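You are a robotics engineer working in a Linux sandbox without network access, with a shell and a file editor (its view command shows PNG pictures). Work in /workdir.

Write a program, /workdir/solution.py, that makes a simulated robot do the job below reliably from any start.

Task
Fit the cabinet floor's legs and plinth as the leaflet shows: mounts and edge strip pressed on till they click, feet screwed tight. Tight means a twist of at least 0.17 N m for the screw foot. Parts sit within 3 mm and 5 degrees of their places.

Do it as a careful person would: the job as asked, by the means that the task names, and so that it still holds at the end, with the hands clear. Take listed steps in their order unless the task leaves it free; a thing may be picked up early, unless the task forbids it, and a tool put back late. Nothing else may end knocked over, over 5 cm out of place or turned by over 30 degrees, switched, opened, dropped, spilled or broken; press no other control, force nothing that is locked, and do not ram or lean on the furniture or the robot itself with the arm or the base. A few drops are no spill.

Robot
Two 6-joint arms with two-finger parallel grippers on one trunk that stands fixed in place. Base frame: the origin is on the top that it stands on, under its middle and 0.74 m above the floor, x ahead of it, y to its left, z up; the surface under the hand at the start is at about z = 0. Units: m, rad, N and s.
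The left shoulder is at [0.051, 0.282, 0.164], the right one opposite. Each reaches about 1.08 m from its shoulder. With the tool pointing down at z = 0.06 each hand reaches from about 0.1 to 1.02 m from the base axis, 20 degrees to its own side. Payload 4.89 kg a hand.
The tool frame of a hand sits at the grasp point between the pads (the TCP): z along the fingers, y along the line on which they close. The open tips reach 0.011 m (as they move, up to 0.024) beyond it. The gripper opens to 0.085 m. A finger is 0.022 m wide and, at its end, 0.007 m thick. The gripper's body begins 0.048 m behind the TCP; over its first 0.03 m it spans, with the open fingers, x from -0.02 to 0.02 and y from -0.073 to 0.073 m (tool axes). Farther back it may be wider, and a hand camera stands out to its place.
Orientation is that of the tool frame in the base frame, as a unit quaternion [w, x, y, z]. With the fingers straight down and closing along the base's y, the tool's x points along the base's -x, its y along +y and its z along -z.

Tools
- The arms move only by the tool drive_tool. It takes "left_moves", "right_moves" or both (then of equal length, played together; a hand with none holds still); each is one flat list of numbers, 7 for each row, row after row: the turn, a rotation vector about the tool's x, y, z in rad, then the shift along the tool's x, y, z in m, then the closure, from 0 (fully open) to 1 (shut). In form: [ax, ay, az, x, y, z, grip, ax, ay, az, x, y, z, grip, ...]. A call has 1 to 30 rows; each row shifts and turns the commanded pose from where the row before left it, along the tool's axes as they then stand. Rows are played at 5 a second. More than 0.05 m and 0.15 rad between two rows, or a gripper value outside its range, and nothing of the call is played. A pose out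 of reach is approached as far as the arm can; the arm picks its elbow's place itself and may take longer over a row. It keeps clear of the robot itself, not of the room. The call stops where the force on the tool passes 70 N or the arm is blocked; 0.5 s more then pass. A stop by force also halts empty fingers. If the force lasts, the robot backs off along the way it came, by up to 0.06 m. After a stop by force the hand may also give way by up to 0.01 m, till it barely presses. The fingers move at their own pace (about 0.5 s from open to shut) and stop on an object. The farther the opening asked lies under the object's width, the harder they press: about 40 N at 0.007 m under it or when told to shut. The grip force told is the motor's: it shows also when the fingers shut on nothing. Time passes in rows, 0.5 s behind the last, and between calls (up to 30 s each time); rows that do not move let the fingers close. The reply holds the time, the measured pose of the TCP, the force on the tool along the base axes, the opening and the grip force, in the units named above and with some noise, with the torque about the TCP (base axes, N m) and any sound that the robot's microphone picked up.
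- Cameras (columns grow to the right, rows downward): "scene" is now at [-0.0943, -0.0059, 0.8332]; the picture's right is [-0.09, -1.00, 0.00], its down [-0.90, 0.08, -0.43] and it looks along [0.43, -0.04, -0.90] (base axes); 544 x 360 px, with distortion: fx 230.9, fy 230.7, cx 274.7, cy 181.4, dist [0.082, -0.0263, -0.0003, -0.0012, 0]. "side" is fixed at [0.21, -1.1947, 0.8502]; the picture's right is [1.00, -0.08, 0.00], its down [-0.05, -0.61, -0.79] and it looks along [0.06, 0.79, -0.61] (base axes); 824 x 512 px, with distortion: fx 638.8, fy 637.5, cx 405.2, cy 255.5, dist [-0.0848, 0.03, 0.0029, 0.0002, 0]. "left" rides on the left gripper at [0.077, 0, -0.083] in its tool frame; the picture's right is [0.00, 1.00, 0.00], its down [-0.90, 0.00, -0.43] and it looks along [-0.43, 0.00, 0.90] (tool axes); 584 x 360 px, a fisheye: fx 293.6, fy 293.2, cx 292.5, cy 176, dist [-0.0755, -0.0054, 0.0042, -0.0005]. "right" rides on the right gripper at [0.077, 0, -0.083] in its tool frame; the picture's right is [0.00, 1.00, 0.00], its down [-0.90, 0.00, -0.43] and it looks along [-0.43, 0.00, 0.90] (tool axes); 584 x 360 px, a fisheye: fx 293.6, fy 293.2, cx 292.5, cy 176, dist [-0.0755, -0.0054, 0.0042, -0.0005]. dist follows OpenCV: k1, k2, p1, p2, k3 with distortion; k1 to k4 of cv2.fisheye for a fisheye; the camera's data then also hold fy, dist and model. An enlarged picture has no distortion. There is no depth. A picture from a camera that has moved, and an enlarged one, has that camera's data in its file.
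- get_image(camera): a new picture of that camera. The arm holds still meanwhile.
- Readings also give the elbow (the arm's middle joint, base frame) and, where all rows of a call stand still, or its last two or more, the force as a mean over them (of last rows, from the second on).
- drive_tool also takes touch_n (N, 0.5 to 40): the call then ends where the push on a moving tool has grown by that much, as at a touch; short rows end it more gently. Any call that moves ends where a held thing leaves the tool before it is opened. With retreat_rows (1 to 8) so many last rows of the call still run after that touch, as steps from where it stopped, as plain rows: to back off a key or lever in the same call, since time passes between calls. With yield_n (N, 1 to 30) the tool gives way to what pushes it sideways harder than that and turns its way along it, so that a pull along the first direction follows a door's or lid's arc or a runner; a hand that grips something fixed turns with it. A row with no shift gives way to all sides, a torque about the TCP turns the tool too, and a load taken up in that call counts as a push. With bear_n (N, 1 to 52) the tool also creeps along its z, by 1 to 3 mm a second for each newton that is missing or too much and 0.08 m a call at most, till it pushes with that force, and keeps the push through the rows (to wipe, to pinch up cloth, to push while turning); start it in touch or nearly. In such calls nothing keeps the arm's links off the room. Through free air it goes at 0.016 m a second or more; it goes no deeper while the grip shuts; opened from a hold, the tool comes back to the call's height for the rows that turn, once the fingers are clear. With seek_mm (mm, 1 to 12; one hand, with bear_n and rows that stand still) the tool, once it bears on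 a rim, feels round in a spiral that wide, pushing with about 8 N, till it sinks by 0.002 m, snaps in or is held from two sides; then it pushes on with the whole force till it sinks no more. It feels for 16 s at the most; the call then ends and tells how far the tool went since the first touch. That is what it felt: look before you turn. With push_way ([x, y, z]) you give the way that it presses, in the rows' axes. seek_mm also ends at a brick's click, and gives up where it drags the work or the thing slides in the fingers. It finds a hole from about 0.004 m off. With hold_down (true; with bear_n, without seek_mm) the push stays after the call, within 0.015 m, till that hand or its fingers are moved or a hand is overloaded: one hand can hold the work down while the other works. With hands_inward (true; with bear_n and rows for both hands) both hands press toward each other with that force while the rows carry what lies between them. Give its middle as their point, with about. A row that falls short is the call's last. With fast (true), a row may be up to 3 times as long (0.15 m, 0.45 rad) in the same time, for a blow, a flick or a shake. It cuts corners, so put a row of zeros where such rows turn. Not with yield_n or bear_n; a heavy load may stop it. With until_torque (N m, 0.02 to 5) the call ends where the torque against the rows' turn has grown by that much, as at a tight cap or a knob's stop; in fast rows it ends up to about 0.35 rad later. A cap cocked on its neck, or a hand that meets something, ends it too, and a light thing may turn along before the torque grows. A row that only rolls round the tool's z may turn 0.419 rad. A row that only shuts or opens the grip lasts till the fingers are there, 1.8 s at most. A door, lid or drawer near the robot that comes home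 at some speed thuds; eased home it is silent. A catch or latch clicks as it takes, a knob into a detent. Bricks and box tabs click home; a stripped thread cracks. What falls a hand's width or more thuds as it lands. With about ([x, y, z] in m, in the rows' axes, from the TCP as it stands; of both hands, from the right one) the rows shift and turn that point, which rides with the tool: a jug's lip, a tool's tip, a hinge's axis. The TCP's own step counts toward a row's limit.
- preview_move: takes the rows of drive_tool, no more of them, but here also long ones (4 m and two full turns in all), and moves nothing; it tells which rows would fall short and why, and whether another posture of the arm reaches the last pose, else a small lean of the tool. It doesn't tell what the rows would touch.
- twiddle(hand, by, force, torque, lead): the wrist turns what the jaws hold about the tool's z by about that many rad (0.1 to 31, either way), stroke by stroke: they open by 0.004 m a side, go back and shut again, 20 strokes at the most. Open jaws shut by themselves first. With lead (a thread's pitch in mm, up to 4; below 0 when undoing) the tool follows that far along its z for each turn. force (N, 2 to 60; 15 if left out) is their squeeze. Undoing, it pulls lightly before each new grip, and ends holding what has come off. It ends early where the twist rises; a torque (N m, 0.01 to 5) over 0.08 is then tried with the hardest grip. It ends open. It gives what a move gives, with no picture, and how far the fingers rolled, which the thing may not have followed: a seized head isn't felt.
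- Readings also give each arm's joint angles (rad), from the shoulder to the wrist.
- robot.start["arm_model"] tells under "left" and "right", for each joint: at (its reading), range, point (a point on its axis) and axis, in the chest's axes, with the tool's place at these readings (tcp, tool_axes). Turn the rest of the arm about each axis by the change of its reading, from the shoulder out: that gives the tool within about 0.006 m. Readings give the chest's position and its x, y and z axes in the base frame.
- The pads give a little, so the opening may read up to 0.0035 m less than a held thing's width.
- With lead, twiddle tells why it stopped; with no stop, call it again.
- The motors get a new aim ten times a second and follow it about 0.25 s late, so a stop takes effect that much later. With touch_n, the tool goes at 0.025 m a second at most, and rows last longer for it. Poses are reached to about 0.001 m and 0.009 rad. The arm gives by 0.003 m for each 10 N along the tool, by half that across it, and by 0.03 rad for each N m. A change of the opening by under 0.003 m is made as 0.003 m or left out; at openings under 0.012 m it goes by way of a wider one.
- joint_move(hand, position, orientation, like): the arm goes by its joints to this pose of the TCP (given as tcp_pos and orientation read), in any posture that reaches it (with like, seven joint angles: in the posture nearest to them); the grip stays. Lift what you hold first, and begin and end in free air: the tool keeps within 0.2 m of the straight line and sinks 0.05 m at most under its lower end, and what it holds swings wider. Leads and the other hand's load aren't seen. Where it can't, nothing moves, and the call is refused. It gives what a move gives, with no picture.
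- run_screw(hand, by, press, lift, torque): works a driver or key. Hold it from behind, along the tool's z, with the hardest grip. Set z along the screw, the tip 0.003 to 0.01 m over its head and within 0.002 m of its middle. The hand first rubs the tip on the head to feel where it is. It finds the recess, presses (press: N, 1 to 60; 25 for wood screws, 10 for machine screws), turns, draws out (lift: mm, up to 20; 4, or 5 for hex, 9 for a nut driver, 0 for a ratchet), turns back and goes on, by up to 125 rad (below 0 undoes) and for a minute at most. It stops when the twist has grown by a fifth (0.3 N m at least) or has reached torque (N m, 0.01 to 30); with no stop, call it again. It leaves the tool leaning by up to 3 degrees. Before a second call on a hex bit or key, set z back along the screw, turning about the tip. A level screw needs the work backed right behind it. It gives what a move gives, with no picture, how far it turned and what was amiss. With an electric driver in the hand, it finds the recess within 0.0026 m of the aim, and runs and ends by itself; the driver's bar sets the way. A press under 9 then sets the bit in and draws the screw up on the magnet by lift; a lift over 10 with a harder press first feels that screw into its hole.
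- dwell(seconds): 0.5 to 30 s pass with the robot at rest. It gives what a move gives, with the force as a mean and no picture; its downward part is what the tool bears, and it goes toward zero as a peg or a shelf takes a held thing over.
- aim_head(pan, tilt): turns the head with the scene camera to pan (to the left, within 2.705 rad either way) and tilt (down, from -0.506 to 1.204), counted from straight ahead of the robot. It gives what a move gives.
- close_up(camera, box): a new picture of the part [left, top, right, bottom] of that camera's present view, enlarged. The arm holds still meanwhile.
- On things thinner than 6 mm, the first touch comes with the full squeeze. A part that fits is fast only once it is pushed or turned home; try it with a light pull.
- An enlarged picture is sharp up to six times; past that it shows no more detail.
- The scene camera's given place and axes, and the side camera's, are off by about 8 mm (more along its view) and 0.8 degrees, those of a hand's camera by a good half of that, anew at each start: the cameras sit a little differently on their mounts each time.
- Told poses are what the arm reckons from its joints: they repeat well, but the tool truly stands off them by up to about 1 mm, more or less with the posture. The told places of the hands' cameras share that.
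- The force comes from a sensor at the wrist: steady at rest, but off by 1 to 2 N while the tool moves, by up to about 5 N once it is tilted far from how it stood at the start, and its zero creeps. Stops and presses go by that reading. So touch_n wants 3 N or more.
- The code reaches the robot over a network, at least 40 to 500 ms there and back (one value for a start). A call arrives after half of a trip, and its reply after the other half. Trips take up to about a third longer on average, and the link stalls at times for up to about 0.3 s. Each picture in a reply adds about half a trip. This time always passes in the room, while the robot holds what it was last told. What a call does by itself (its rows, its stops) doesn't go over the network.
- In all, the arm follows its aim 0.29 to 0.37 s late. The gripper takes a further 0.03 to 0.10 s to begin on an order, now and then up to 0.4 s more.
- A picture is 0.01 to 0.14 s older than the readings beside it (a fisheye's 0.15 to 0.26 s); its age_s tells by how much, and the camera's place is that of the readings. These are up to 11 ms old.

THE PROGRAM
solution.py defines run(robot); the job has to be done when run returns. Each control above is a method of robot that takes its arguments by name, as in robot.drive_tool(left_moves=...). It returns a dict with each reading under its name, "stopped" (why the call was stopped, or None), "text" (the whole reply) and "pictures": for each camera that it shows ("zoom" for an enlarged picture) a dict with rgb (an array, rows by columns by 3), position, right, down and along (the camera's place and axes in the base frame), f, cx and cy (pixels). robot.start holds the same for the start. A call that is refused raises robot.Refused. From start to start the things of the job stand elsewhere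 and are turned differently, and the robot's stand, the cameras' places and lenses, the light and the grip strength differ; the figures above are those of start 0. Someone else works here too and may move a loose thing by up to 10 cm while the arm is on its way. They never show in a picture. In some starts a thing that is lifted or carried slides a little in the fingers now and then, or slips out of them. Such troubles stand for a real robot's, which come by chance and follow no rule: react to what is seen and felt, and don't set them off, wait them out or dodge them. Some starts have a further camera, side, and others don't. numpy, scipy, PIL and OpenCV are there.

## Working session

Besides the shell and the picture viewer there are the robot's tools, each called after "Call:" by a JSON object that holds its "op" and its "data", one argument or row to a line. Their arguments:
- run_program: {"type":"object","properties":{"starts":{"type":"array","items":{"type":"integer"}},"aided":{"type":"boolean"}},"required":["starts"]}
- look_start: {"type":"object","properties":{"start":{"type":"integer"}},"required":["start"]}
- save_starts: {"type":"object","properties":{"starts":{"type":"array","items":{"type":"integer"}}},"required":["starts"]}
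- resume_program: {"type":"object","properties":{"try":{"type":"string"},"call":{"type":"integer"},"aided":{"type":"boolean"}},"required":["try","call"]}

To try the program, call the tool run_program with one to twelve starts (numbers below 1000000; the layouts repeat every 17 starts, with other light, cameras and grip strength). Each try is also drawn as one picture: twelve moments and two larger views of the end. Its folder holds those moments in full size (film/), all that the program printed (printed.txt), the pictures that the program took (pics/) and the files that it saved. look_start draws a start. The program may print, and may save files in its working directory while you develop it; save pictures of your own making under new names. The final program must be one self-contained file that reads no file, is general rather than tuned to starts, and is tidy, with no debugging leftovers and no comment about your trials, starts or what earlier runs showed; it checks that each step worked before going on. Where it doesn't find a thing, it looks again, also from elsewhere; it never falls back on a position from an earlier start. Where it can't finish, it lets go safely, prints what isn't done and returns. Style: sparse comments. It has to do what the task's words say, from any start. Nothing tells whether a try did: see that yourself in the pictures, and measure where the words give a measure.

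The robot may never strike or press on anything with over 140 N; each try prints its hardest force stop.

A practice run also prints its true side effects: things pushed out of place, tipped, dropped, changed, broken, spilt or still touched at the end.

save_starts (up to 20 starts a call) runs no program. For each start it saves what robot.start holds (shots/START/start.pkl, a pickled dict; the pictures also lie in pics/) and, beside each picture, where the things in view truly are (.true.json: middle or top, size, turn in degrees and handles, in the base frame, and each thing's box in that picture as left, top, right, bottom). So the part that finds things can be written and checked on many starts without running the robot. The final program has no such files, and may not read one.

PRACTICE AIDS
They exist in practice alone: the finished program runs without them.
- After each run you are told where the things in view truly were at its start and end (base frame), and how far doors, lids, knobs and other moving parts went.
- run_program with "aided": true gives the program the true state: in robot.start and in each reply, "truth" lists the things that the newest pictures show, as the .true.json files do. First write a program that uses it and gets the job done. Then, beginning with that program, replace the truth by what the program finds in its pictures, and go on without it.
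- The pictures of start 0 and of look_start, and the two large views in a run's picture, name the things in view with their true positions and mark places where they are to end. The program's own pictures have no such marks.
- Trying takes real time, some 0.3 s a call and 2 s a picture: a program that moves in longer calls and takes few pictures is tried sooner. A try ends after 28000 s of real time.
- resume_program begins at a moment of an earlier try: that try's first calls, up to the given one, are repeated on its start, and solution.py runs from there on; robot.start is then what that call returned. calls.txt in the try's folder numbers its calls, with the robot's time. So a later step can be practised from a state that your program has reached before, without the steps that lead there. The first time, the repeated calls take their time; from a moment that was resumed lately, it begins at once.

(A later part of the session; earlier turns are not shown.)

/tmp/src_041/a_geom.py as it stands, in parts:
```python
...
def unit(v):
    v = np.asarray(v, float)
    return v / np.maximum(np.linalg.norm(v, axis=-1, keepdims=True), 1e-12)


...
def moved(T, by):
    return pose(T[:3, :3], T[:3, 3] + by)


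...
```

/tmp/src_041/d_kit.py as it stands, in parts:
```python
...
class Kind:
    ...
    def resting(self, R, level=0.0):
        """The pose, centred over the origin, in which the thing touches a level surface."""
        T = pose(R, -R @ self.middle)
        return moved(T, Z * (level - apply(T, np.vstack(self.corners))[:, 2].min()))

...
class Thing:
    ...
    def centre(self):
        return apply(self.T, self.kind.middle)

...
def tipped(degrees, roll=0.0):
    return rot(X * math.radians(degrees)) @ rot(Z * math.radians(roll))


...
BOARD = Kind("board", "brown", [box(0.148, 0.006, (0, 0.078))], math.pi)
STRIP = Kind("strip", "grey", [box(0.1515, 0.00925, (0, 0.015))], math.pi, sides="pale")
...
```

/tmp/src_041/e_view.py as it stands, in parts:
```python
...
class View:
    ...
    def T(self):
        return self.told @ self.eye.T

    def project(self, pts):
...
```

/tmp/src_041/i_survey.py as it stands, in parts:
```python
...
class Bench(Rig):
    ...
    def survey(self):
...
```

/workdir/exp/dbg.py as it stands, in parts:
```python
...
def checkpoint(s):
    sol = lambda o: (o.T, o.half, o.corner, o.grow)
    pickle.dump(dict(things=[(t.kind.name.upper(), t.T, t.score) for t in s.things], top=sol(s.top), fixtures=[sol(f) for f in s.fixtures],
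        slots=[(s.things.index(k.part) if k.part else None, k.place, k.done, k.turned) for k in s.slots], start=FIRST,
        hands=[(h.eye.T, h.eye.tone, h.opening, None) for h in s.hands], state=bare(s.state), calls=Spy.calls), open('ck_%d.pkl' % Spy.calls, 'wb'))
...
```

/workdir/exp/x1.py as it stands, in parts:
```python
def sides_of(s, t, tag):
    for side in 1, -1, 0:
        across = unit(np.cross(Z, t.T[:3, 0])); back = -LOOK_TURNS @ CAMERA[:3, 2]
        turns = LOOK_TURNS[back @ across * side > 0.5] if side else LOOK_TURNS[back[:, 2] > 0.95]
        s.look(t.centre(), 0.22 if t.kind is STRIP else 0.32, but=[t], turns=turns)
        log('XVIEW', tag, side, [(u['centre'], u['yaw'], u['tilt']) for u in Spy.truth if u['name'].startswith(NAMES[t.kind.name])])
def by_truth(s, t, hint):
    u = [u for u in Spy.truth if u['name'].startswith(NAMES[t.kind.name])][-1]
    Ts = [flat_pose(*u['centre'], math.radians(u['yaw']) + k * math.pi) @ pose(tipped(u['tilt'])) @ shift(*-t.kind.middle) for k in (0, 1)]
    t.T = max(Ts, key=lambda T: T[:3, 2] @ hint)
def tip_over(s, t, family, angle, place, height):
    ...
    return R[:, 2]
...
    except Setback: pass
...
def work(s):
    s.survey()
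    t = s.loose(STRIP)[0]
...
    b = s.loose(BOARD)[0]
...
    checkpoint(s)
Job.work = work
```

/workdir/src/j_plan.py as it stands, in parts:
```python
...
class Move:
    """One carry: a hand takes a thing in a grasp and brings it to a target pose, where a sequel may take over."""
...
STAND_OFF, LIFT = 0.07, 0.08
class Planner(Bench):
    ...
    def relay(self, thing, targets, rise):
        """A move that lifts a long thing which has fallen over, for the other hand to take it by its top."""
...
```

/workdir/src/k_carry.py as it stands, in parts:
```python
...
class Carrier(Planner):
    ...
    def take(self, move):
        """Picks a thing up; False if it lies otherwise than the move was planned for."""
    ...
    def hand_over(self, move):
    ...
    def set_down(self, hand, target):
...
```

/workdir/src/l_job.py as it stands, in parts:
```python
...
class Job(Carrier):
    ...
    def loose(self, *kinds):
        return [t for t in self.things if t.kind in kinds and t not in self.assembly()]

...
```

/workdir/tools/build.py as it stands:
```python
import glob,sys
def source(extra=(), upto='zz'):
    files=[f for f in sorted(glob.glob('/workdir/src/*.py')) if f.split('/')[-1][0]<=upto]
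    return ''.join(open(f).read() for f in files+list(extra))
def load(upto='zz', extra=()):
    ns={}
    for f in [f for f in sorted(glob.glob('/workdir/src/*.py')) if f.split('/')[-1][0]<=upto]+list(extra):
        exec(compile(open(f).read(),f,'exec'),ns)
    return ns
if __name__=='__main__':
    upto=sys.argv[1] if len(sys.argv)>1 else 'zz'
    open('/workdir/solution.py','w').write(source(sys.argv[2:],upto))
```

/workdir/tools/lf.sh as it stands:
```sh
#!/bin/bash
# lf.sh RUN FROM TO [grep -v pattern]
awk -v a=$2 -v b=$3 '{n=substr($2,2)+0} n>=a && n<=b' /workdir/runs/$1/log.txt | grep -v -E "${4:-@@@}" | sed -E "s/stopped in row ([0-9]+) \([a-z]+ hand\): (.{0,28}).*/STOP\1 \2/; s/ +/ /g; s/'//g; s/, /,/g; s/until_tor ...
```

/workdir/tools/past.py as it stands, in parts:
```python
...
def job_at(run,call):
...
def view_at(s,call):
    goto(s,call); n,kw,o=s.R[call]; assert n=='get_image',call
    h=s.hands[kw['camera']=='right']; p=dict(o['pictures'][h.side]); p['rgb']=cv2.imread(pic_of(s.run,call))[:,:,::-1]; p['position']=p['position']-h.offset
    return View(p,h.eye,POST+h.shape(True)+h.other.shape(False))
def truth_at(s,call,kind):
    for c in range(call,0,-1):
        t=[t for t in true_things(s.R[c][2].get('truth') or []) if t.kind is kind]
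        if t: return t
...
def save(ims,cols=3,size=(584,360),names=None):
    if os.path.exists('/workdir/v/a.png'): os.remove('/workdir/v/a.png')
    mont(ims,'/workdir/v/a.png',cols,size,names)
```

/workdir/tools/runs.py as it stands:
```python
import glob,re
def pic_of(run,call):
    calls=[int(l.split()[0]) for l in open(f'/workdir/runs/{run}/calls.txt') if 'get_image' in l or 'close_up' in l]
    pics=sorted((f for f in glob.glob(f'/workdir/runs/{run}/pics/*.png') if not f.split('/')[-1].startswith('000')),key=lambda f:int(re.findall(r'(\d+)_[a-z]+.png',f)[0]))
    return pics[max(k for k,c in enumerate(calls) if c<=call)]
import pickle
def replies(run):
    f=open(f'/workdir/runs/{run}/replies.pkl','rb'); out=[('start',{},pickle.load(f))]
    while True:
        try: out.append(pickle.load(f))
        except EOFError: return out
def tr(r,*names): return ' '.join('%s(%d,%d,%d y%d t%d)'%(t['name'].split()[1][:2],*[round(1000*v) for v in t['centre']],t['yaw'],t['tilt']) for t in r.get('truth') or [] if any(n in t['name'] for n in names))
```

Call:
{"op": "resume_program", "data": {
  "try": "041_start44",
  "call": 464,
  "aided": true
}}

```text
start 44: the program ran to its end; ended at 969 s after 24 calls; force stops 0; side effects: none; picture: runs/042_start44/film.png
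truly, at the start (base frame, m): cabinet floor panel middle [0.349, -0.161, 0.012], turned 101.0 degrees; plinth clip middle [0.489, 0.134, 0.015], turned 62.0 degrees; plinth clip middle [0.414, -0.456, 0.015], turned 173.0 degrees; plinth board middle [0.34, 0.06, 0.047], turned 0.0 degrees; leg mount middle [0.182, -0.133, 0.02], turned 99.0 degrees; screw foot middle [0.104, 0.086, 0.028], turned -134.0 degrees; leg mount middle [0.527, -0.458, 0.02], turned 119.0 degrees; screw foot middle [0.424, -0.598, 0.028], turned -77.0 degrees; leg mount middle [0.272, 0.295, 0.02], turned 61.0 degrees; screw foot middle [0.625, 0.13, 0.028], turned 17.0 degrees; leg mount middle [0.184, -0.248, 0.02], turned 25.0 degrees; screw foot middle [0.153, -0.567, 0.028], turned -78.0 degrees; plinth edge strip middle [0.357, -0.374, 0.008], turned -6.0 degrees; leaflet middle [0.655, -0.186, 0.133], turned -91.0 degrees; taped screw carton middle [0.71, -0.7, 0.03], turned -98.0 degrees
truly, at the end (base frame, m): cabinet floor panel middle [0.349, -0.162, 0.012], turned 101.0 degrees; plinth clip middle [0.394, -0.048, 0.041], turned 99.0 degrees; plinth clip middle [0.432, -0.254, 0.041], turned 100.0 degrees; plinth board middle [0.34, 0.06, 0.047], turned 0.0 degrees; leg mount middle [0.38, -0.049, 0.041], turned 100.0 degrees; screw foot middle [0.419, -0.256, 0.083], turned -117.0 degrees; leg mount middle [0.419, -0.256, 0.041], turned -80.0 degrees; screw foot middle [0.38, -0.049, 0.083], turned 12.0 degrees; leg mount middle [0.317, -0.275, 0.041], turned -80.0 degrees; screw foot middle [0.278, -0.068, 0.083], turned 35.0 degrees; leg mount middle [0.278, -0.068, 0.041], turned 100.0 degrees; screw foot middle [0.317, -0.275, 0.083], turned 29.0 degrees; plinth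 edge strip middle [0.479, -0.639, 0.008], turned -6.0 degrees
Stopped: a pose is out of the left arm's reach
Not done: a board is not fitted; a strip is not fitted
```

```bash
cd /workdir && python - <<'EOF'
s=open('exp/x1.py').read()
s=s[:s.index('def work(s)')]+'''def lay(s, t, roll, place):
    now = t.T; there = moved(t.kind.resting(tipped(roll)), place); t.T = there
    m = s.relay(t, [now], LIFT); t.T = now; back = m.sequel; m.sequel = None
    first = Move(0, back.hand, t, back.grasp, back.width, back.width + 0.014, m.target)
    first.sequel = Move(0, m.hand, t, m.grasp, m.width, m.width + 0.02, there)
    assert s.take(first); s.hand_over(first)
    try: s.set_down(m.hand, there)
    except Setback: pass
    if t not in s.things: s.things.append(t)
    s.lost = []; sides_of(s, t, 'roll%d' % roll); by_truth(s, t, there[:3, 2]); checkpoint(s)
def right(s, t, place):
    m = s.relay(t, [moved(t.kind.resting(np.eye(3)), place)], LIFT); _i = Job.inspect; Job.inspect = lambda *a: None
    assert s.take(m); Job.inspect = _i; s.hand_over(m); s.set_down(m.sequel.hand, m.sequel.target)
def work(s):
    s.survey()
    t = s.loose(STRIP)[0]
    lay(s, t, 90, (0.48, -0.63, 0)); right(s, t, (0.48, -0.63, 0)); sides_of(s, t, 'upright')
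    lay(s, t, 180, (0.48, -0.63, 0))
    b = s.loose(BOARD)[0]
    hint = tip_over(s, b, s.grasps[BOARD][0], 0.3, (0.5, 0.36, 0), 0.004); b.T = moved(b.T, hint * (0.04, 0.04, 0)); sides_of(s, b, 'flat'); by_truth(s, b, hint)
    checkpoint(s)
Job.work = work
'''
open('exp/x1.py','w').write(s)
EOF
python tools/build.py zz exp/dbg.py exp/x1.py
```

```text
(no output)
```

Call:
{"op": "resume_program", "data": {
  "try": "041_start44",
  "call": 464,
  "aided": true
}}

```text
start 44: the program ran to its end; ended at 987 s after 35 calls; force stops 0; side effects: none; picture: runs/043_start44/film.png
truly, at the start (base frame, m): cabinet floor panel middle [0.349, -0.161, 0.012], turned 101.0 degrees; plinth clip middle [0.489, 0.134, 0.015], turned 62.0 degrees; plinth clip middle [0.414, -0.456, 0.015], turned 173.0 degrees; plinth board middle [0.34, 0.06, 0.047], turned 0.0 degrees; leg mount middle [0.182, -0.133, 0.02], turned 99.0 degrees; screw foot middle [0.104, 0.086, 0.028], turned -134.0 degrees; leg mount middle [0.527, -0.458, 0.02], turned 119.0 degrees; screw foot middle [0.424, -0.598, 0.028], turned -77.0 degrees; leg mount middle [0.272, 0.295, 0.02], turned 61.0 degrees; screw foot middle [0.625, 0.13, 0.028], turned 17.0 degrees; leg mount middle [0.184, -0.248, 0.02], turned 25.0 degrees; screw foot middle [0.153, -0.567, 0.028], turned -78.0 degrees; plinth edge strip middle [0.357, -0.374, 0.008], turned -6.0 degrees; leaflet middle [0.655, -0.186, 0.133], turned -91.0 degrees; taped screw carton middle [0.71, -0.7, 0.03], turned -98.0 degrees
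truly, at the end (base frame, m): cabinet floor panel middle [0.349, -0.162, 0.012], turned 101.0 degrees; plinth clip middle [0.394, -0.048, 0.041], turned 99.0 degrees; plinth clip middle [0.432, -0.254, 0.041], turned 100.0 degrees; plinth board middle [0.34, 0.06, 0.047], turned 0.0 degrees; leg mount middle [0.38, -0.049, 0.041], turned 100.0 degrees; screw foot middle [0.419, -0.256, 0.083], turned -117.0 degrees; leg mount middle [0.419, -0.256, 0.041], turned -80.0 degrees; screw foot middle [0.38, -0.049, 0.083], turned 12.0 degrees; leg mount middle [0.317, -0.275, 0.041], turned -80.0 degrees; screw foot middle [0.278, -0.068, 0.083], turned 35.0 degrees; leg mount middle [0.278, -0.068, 0.041], turned 100.0 degrees; screw foot middle [0.317, -0.275, 0.083], turned 29.0 degrees; plinth edge strip middle [0.48, -0.63, 0.009], turned 180.0 degrees; taped screw carton middle [0.71, -0.7, 0.03], turned -98.0 degrees
in work
    lay(s, t, 90, (0.48, -0.63, 0)); right(s, t, (0.48, -0.63, 0)); sides_of(s, t, 'upright')
                                     ~~~~~^^^^^^^^^^^^^^^^^^^^^^^^
  File "solution.py", line 2312, in right
    assert s.take(m); Job.inspect = _i; s.hand_over(m); s.set_down(m.sequel.hand, m.sequel.target)
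           ~~~~~~^^^
  File "solution.py", line 2213, in new
    try: out = old(s, *a, **k)
               ~~~^^^^^^^^^^^^
  File "solution.py", line 1510, in take
    hand, thing = move.hand, move.thing
                  ^^^^^^^^^
AttributeError: 'NoneType' object has no attribute 'hand'
```

```bash
cd /workdir && ls runs | tail -2; W=190 bash tools/lf.sh 043_start44 0 9999 " look " | tail -70
```

```text
042_start44
043_start44
 928 #467 inspect err (0.9,-0.1,-0.3) yaw 0.3 tilt 0.1/0 
 933 #469 l {touch_n: 6} 13 p (357.5,-374.4,27.5) F [1.1,0.5,0.3] T [-0.07,0.14,0.01] gap 0.0331 
 937 #471 take True gap 18.3 
 946 #473 watch from (-11.6,-314.8,26.0) in tool 
 946 #475 check_hold 0.94 err (0.9,0.4,0.8) yaw 0.0 tilt 44.9/45 hold (-0.0,-0.2,26.8) 
 946 #475 watch from (-12.0,-314.4,26.7) in tool 
 946 #477 check_hold 0.94 err (0.8,-0.0,0.7) yaw 0.1 tilt 44.7/45 hold (-0.1,-0.5,27.1) 
 950 #480 check_hold 0.92 err (0.3,-0.2,0.5) yaw 0.2 tilt 44.7/45 hold (-0.6,-0.4,27.3) 
 955 #482 r {touch_n: 6} 13 p (479.5,236.4,243.2) F [-0.5,-1.1,-0.8] T [0.19,-0.06,-0.1] gap 0.0351 
 969 #488 check_hold 0.89 err (0.4,-0.1,-0.6) yaw -0.1 tilt 90.1/91 hold (-61.4,19.3,7.0) 
 974 #490 r {touch_n: 4} 13 p (418.4,-629.8,28.1) F [0.1,-0.5,1.0] T [0.08,0.08,0.0] gap 0.0148 STOP13 the force on the tool change
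 977 #493 inspect err (-0.5,-0.2,0.3) yaw -0.1 tilt 90.0/90 
 980 #495 XVIEW roll90 1 [([0.48,-0.63,0.009],180.0,90)]
 984 #497 XVIEW roll90 -1 [([0.48,-0.63,0.009],180.0,90)]
 987 #499 XVIEW roll90 0 [([0.48,-0.63,0.009],180.0,90)]
 987 #499 Traceback (most recent call last):
 File "solution.py",line 2272,in run
 try: _run(robot)
 ~~~~^^^^^^^
 File "solution.py",line 2172,in run
 part()
 ~~~~^^
 File "solution.py",line 2316,in work
 lay(s,t,90,(0.48,-0.63,0)); right(s,t,(0.48,-0.63,0)); sides_of(s,t,upright)
 ~~~~~^^^^^^^^^^^^^^^^^^^^^^^^
 File "solution.py",line 2312,in right
 assert s.take(m); Job.inspect = _i; s.hand_over(m); s.set_down(m.sequel.hand,m.sequel.target)
 ~~~~~~^^^
 File "solution.py",line 2213,in new
 try: out = old(s,*a,**k)
 ~~~^^^^^^^^^^^^
 File "solution.py",line 1510,in take
 hand,thing = move.hand,move.thing
 ^^^^^^^^^
AttributeError: NoneType object has no attribute hand

 987 #499 cpu 3.581353695
```

```bash
cd /workdir && python - <<'EOF'
s=open('exp/x1.py').read()
s=s.replace("lay(s, t, 90, (0.48, -0.63, 0)); right(s, t, (0.48, -0.63, 0));","right(s, t, (0.5, 0.36, 0));")
open('exp/x1.py','w').write(s)
EOF
echo /workdir/runs/043_start44/ck_499.pkl > exp/resume.txt; python tools/build.py zz exp/dbg.py exp/x1.py; tail -2 runs/043_start44/calls.txt | cut -c1-80; head -2 runs/043_start44/calls.txt | cut -c1-80
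```

```text
498 986.6 s drive_tool
499 986.7 s get_image
1 1.7 s drive_tool
2 3.0 s drive_tool
```

Call:
{"op": "resume_program", "data": {
  "try": "043_start44",
  "call": 499,
  "aided": true
}}

```text
start 44: the program ran to its end; ended at 1151 s after 87 calls; force stops 0; side effects: none; picture: runs/044_start44/film.png
truly, at the start (base frame, m): cabinet floor panel middle [0.349, -0.161, 0.012], turned 101.0 degrees; plinth clip middle [0.489, 0.134, 0.015], turned 62.0 degrees; plinth clip middle [0.414, -0.456, 0.015], turned 173.0 degrees; plinth board middle [0.34, 0.06, 0.047], turned 0.0 degrees; leg mount middle [0.182, -0.133, 0.02], turned 99.0 degrees; screw foot middle [0.104, 0.086, 0.028], turned -134.0 degrees; leg mount middle [0.527, -0.458, 0.02], turned 119.0 degrees; screw foot middle [0.424, -0.598, 0.028], turned -77.0 degrees; leg mount middle [0.272, 0.295, 0.02], turned 61.0 degrees; screw foot middle [0.625, 0.13, 0.028], turned 17.0 degrees; leg mount middle [0.184, -0.248, 0.02], turned 25.0 degrees; screw foot middle [0.153, -0.567, 0.028], turned -78.0 degrees; plinth edge strip middle [0.357, -0.374, 0.008], turned -6.0 degrees; leaflet middle [0.655, -0.186, 0.133], turned -91.0 degrees; taped screw carton middle [0.71, -0.7, 0.03], turned -98.0 degrees
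truly, at the end (base frame, m): cabinet floor panel middle [0.349, -0.162, 0.012], turned 101.0 degrees; plinth clip middle [0.394, -0.048, 0.041], turned 99.0 degrees; plinth clip middle [0.432, -0.254, 0.041], turned 100.0 degrees; plinth board middle [0.5, 0.328, 0.006], turned 0.0 degrees; leg mount middle [0.38, -0.049, 0.041], turned 100.0 degrees; screw foot middle [0.419, -0.256, 0.083], turned -117.0 degrees; leg mount middle [0.419, -0.256, 0.041], turned -80.0 degrees; screw foot middle [0.38, -0.049, 0.083], turned 12.0 degrees; leg mount middle [0.317, -0.275, 0.041], turned -80.0 degrees; screw foot middle [0.278, -0.068, 0.083], turned 35.0 degrees; leg mount middle [0.278, -0.068, 0.041], turned 100.0 degrees; screw foot middle [0.317, -0.275, 0.083], turned 29.0 degrees; plinth edge strip middle [0.482, -0.631, 0.008], turned -180.0 degrees
Not done: a board is not fitted; a strip is not fitted
```

```bash
cd /workdir && ls runs | tail -1; W=150 bash tools/lf.sh 044_start44 0 9999 " look | watch " | tail -50
```

```text
044_start44
 994 #503 r {touch_n: 6} 13 p (418.5,-630.1,28.5) F [0.0,-0.6,-0.3] T [0.1,-0.03,0.01] gap 0.0275 
 998 #505 take True gap 14.8 
 1009 #510 check_hold 0.86 err (0.7,0.2,1.0) yaw -0.0 tilt 44.8/46 hold (-60.8,18.4,7.4) 
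 1009 #512 check_hold 0.88 err (1.2,0.2,1.0) yaw -0.0 tilt 44.7/46 hold (-60.4,18.3,7.4) 
 1019 #516 check_hold 0.83 err (2.2,0.2,1.0) yaw -0.2 tilt 44.7/46 hold (-59.5,18.0,7.4) 
 1024 #518 l {touch_n: 6} 13 p (423.1,263.5,248.6) F [1.3,1.1,2.7] T [0.19,0.14,-0.16] gap 0.0389 
 1034 #523 check_hold 0.91 err (-1.2,-0.2,0.1) yaw 0.3 tilt 0.4/2 hold (-0.8,-0.3,28.6) 
 1039 #525 l {touch_n: 4} 12 p (499.1,360.6,28.8) F [1.8,-0.4,1.0] T [0.07,0.01,0.01] gap 0.0188 STOP12 the force on the tool change
 1042 #528 inspect err (0.2,-0.6,-0.4) yaw -0.3 tilt 0.1/0 
 1045 #530 XVIEW upright 1 [([0.502,0.361,0.008],180.0,0)]
 1047 #532 XVIEW upright -1 [([0.502,0.361,0.008],180.0,0)]
 1050 #534 XVIEW upright 0 [([0.502,0.361,0.008],180.0,0)]
 1056 #537 inspect err (0.2,-0.6,-0.4) yaw -0.3 tilt 0.1/0 
 1061 #539 l {touch_n: 6} 13 p (502.0,360.1,28.4) F [1.0,0.6,0.1] T [-0.09,0.14,0.01] gap 0.0328 
 1064 #541 take True gap 18.3 
 1072 #545 check_hold 0.93 err (0.4,-0.3,0.4) yaw -0.4 tilt 89.9/90 hold (0.1,0.2,29.0) 
 1072 #547 check_hold 0.92 err (0.1,-0.3,0.6) yaw -0.4 tilt 89.8/90 hold (0.3,0.3,29.0) 
 1076 #550 check_hold 0.90 err (-0.4,-0.2,0.6) yaw -0.5 tilt 89.8/90 hold (0.8,0.4,28.6) 
 1081 #552 r {touch_n: 6} 13 p (481.8,229.2,329.4) F [0.1,-0.7,-0.6] T [0.07,0.0,-0.14] gap 0.0389 
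 1093 #557 check_hold 0.92 err (-0.2,-0.2,-0.6) yaw 0.2 tilt 179.5/180 hold (62.4,0.1,-13.5) 
 1098 #559 r {touch_n: 4} 12 p (543.3,-630.4,28.3) F [-0.2,-1.0,1.8] T [0.16,-0.24,-0.01] gap 0.0183 STOP12 the force on the tool change
 1101 #562 inspect err (-0.4,0.5,-0.5) yaw 0.1 tilt 179.9/180 
 1104 #564 XVIEW roll180 1 [([0.482,-0.631,0.008],-180.0,180)]
 1108 #566 XVIEW roll180 -1 [([0.482,-0.631,0.008],-180.0,180)]
 1111 #568 XVIEW roll180 0 [([0.482,-0.631,0.008],-180.0,180)]
 1121 #571 r {touch_n: 6} 13 p (340.3,59.6,83.8) F [0.5,-0.6,0.1] T [0.09,0.04,-0.02] gap 0.0235 
 1129 #575 XCLEAR [0.03]
 1140 #580 XVIEW flat 1 [([0.5,0.328,0.006],0.0,90)]
 1144 #582 XVIEW flat -1 [([0.5,0.328,0.006],0.0,90)]
 1146 #584 XVIEW flat 0 [([0.5,0.328,0.006],0.0,90)]
 1151 #586 finish loose 0 
 1151 #586 cpu 4.742579293
```

```bash
cd /workdir; cat > exp/s6.py <<'EOF'
import sys; sys.path[:0]=['/workdir/tools']
from past import *
ims=[];names=[]
for run,cs in ('043_start44',(495,497,499,493)),('044_start44',(530,532,534,528)),('044_start44',(564,566,568,562)):
  s=job_at(run,cs[0])
  for c in cs:
    v=view_at(s,c); t=truth_at(s,c,STRIP)[0]; uv=v.project(t.centre()[None])[0]
    raw=cv2.imread(pic_of(s.run,c))[:,:,::-1]
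    ims.append(cv2.warpAffine(raw,np.array([[2.5,0,219-2.5*uv[0]],[0,2.5,135-2.5*uv[1]]]),(438,270),flags=cv2.INTER_CUBIC)); names.append('%d %s'%(c,np.round(unit(v.T[:3,3]-t.centre()),1)))
save(ims,4,(438,270),names)
EOF
OMP_NUM_THREADS=1 python exp/s6.py
```

```text
Traceback (most recent call last):
  File "/workdir/exp/s6.py", line 7, in <module>
    v=view_at(s,c); t=truth_at(s,c,STRIP)[0]; uv=v.project(t.centre()[None])[0]
  File "/workdir/tools/past.py", line 23, in view_at
    goto(s,call); n,kw,o=s.R[call]; assert n=='get_image',call
                         ~~~^^^^^^
IndexError: list index out of range
```

View /workdir/v/a.png

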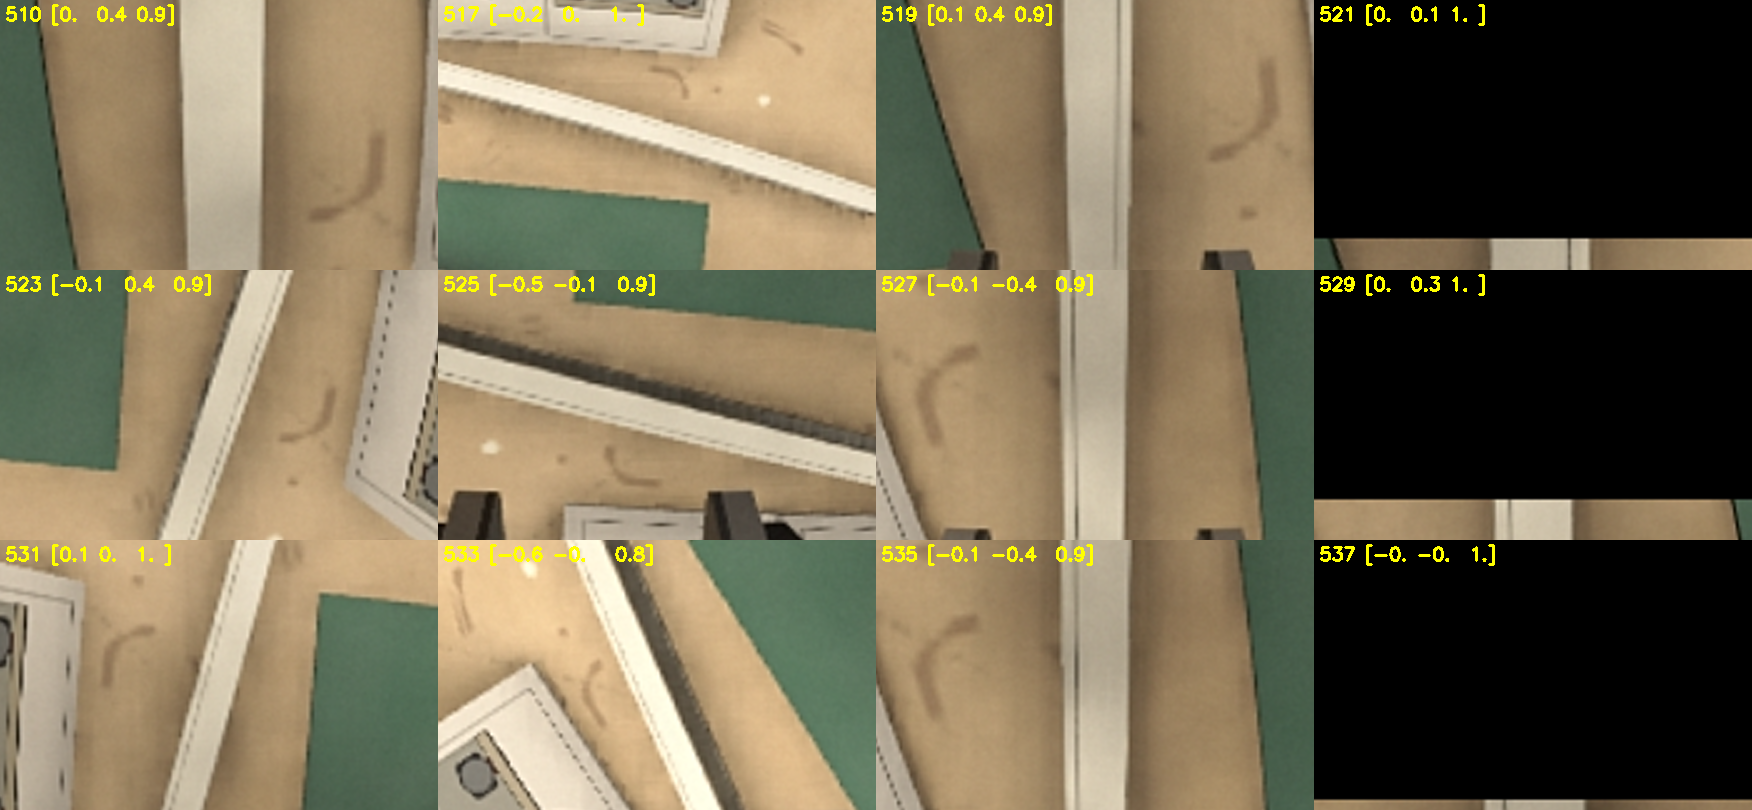

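```bash
cd /workdir && wc -l src/*.py
```

```text
    93 src/a_geom.py
    77 src/b_solid.py
   189 src/c_arm.py
    88 src/d_kit.py
   109 src/e_view.py
    92 src/f_fit.py
   224 src/g_find.py
   254 src/h_robot.py
   132 src/i_survey.py
   204 src/j_plan.py
   188 src/k_carry.py
   525 src/l_job.py
  2175 total
```

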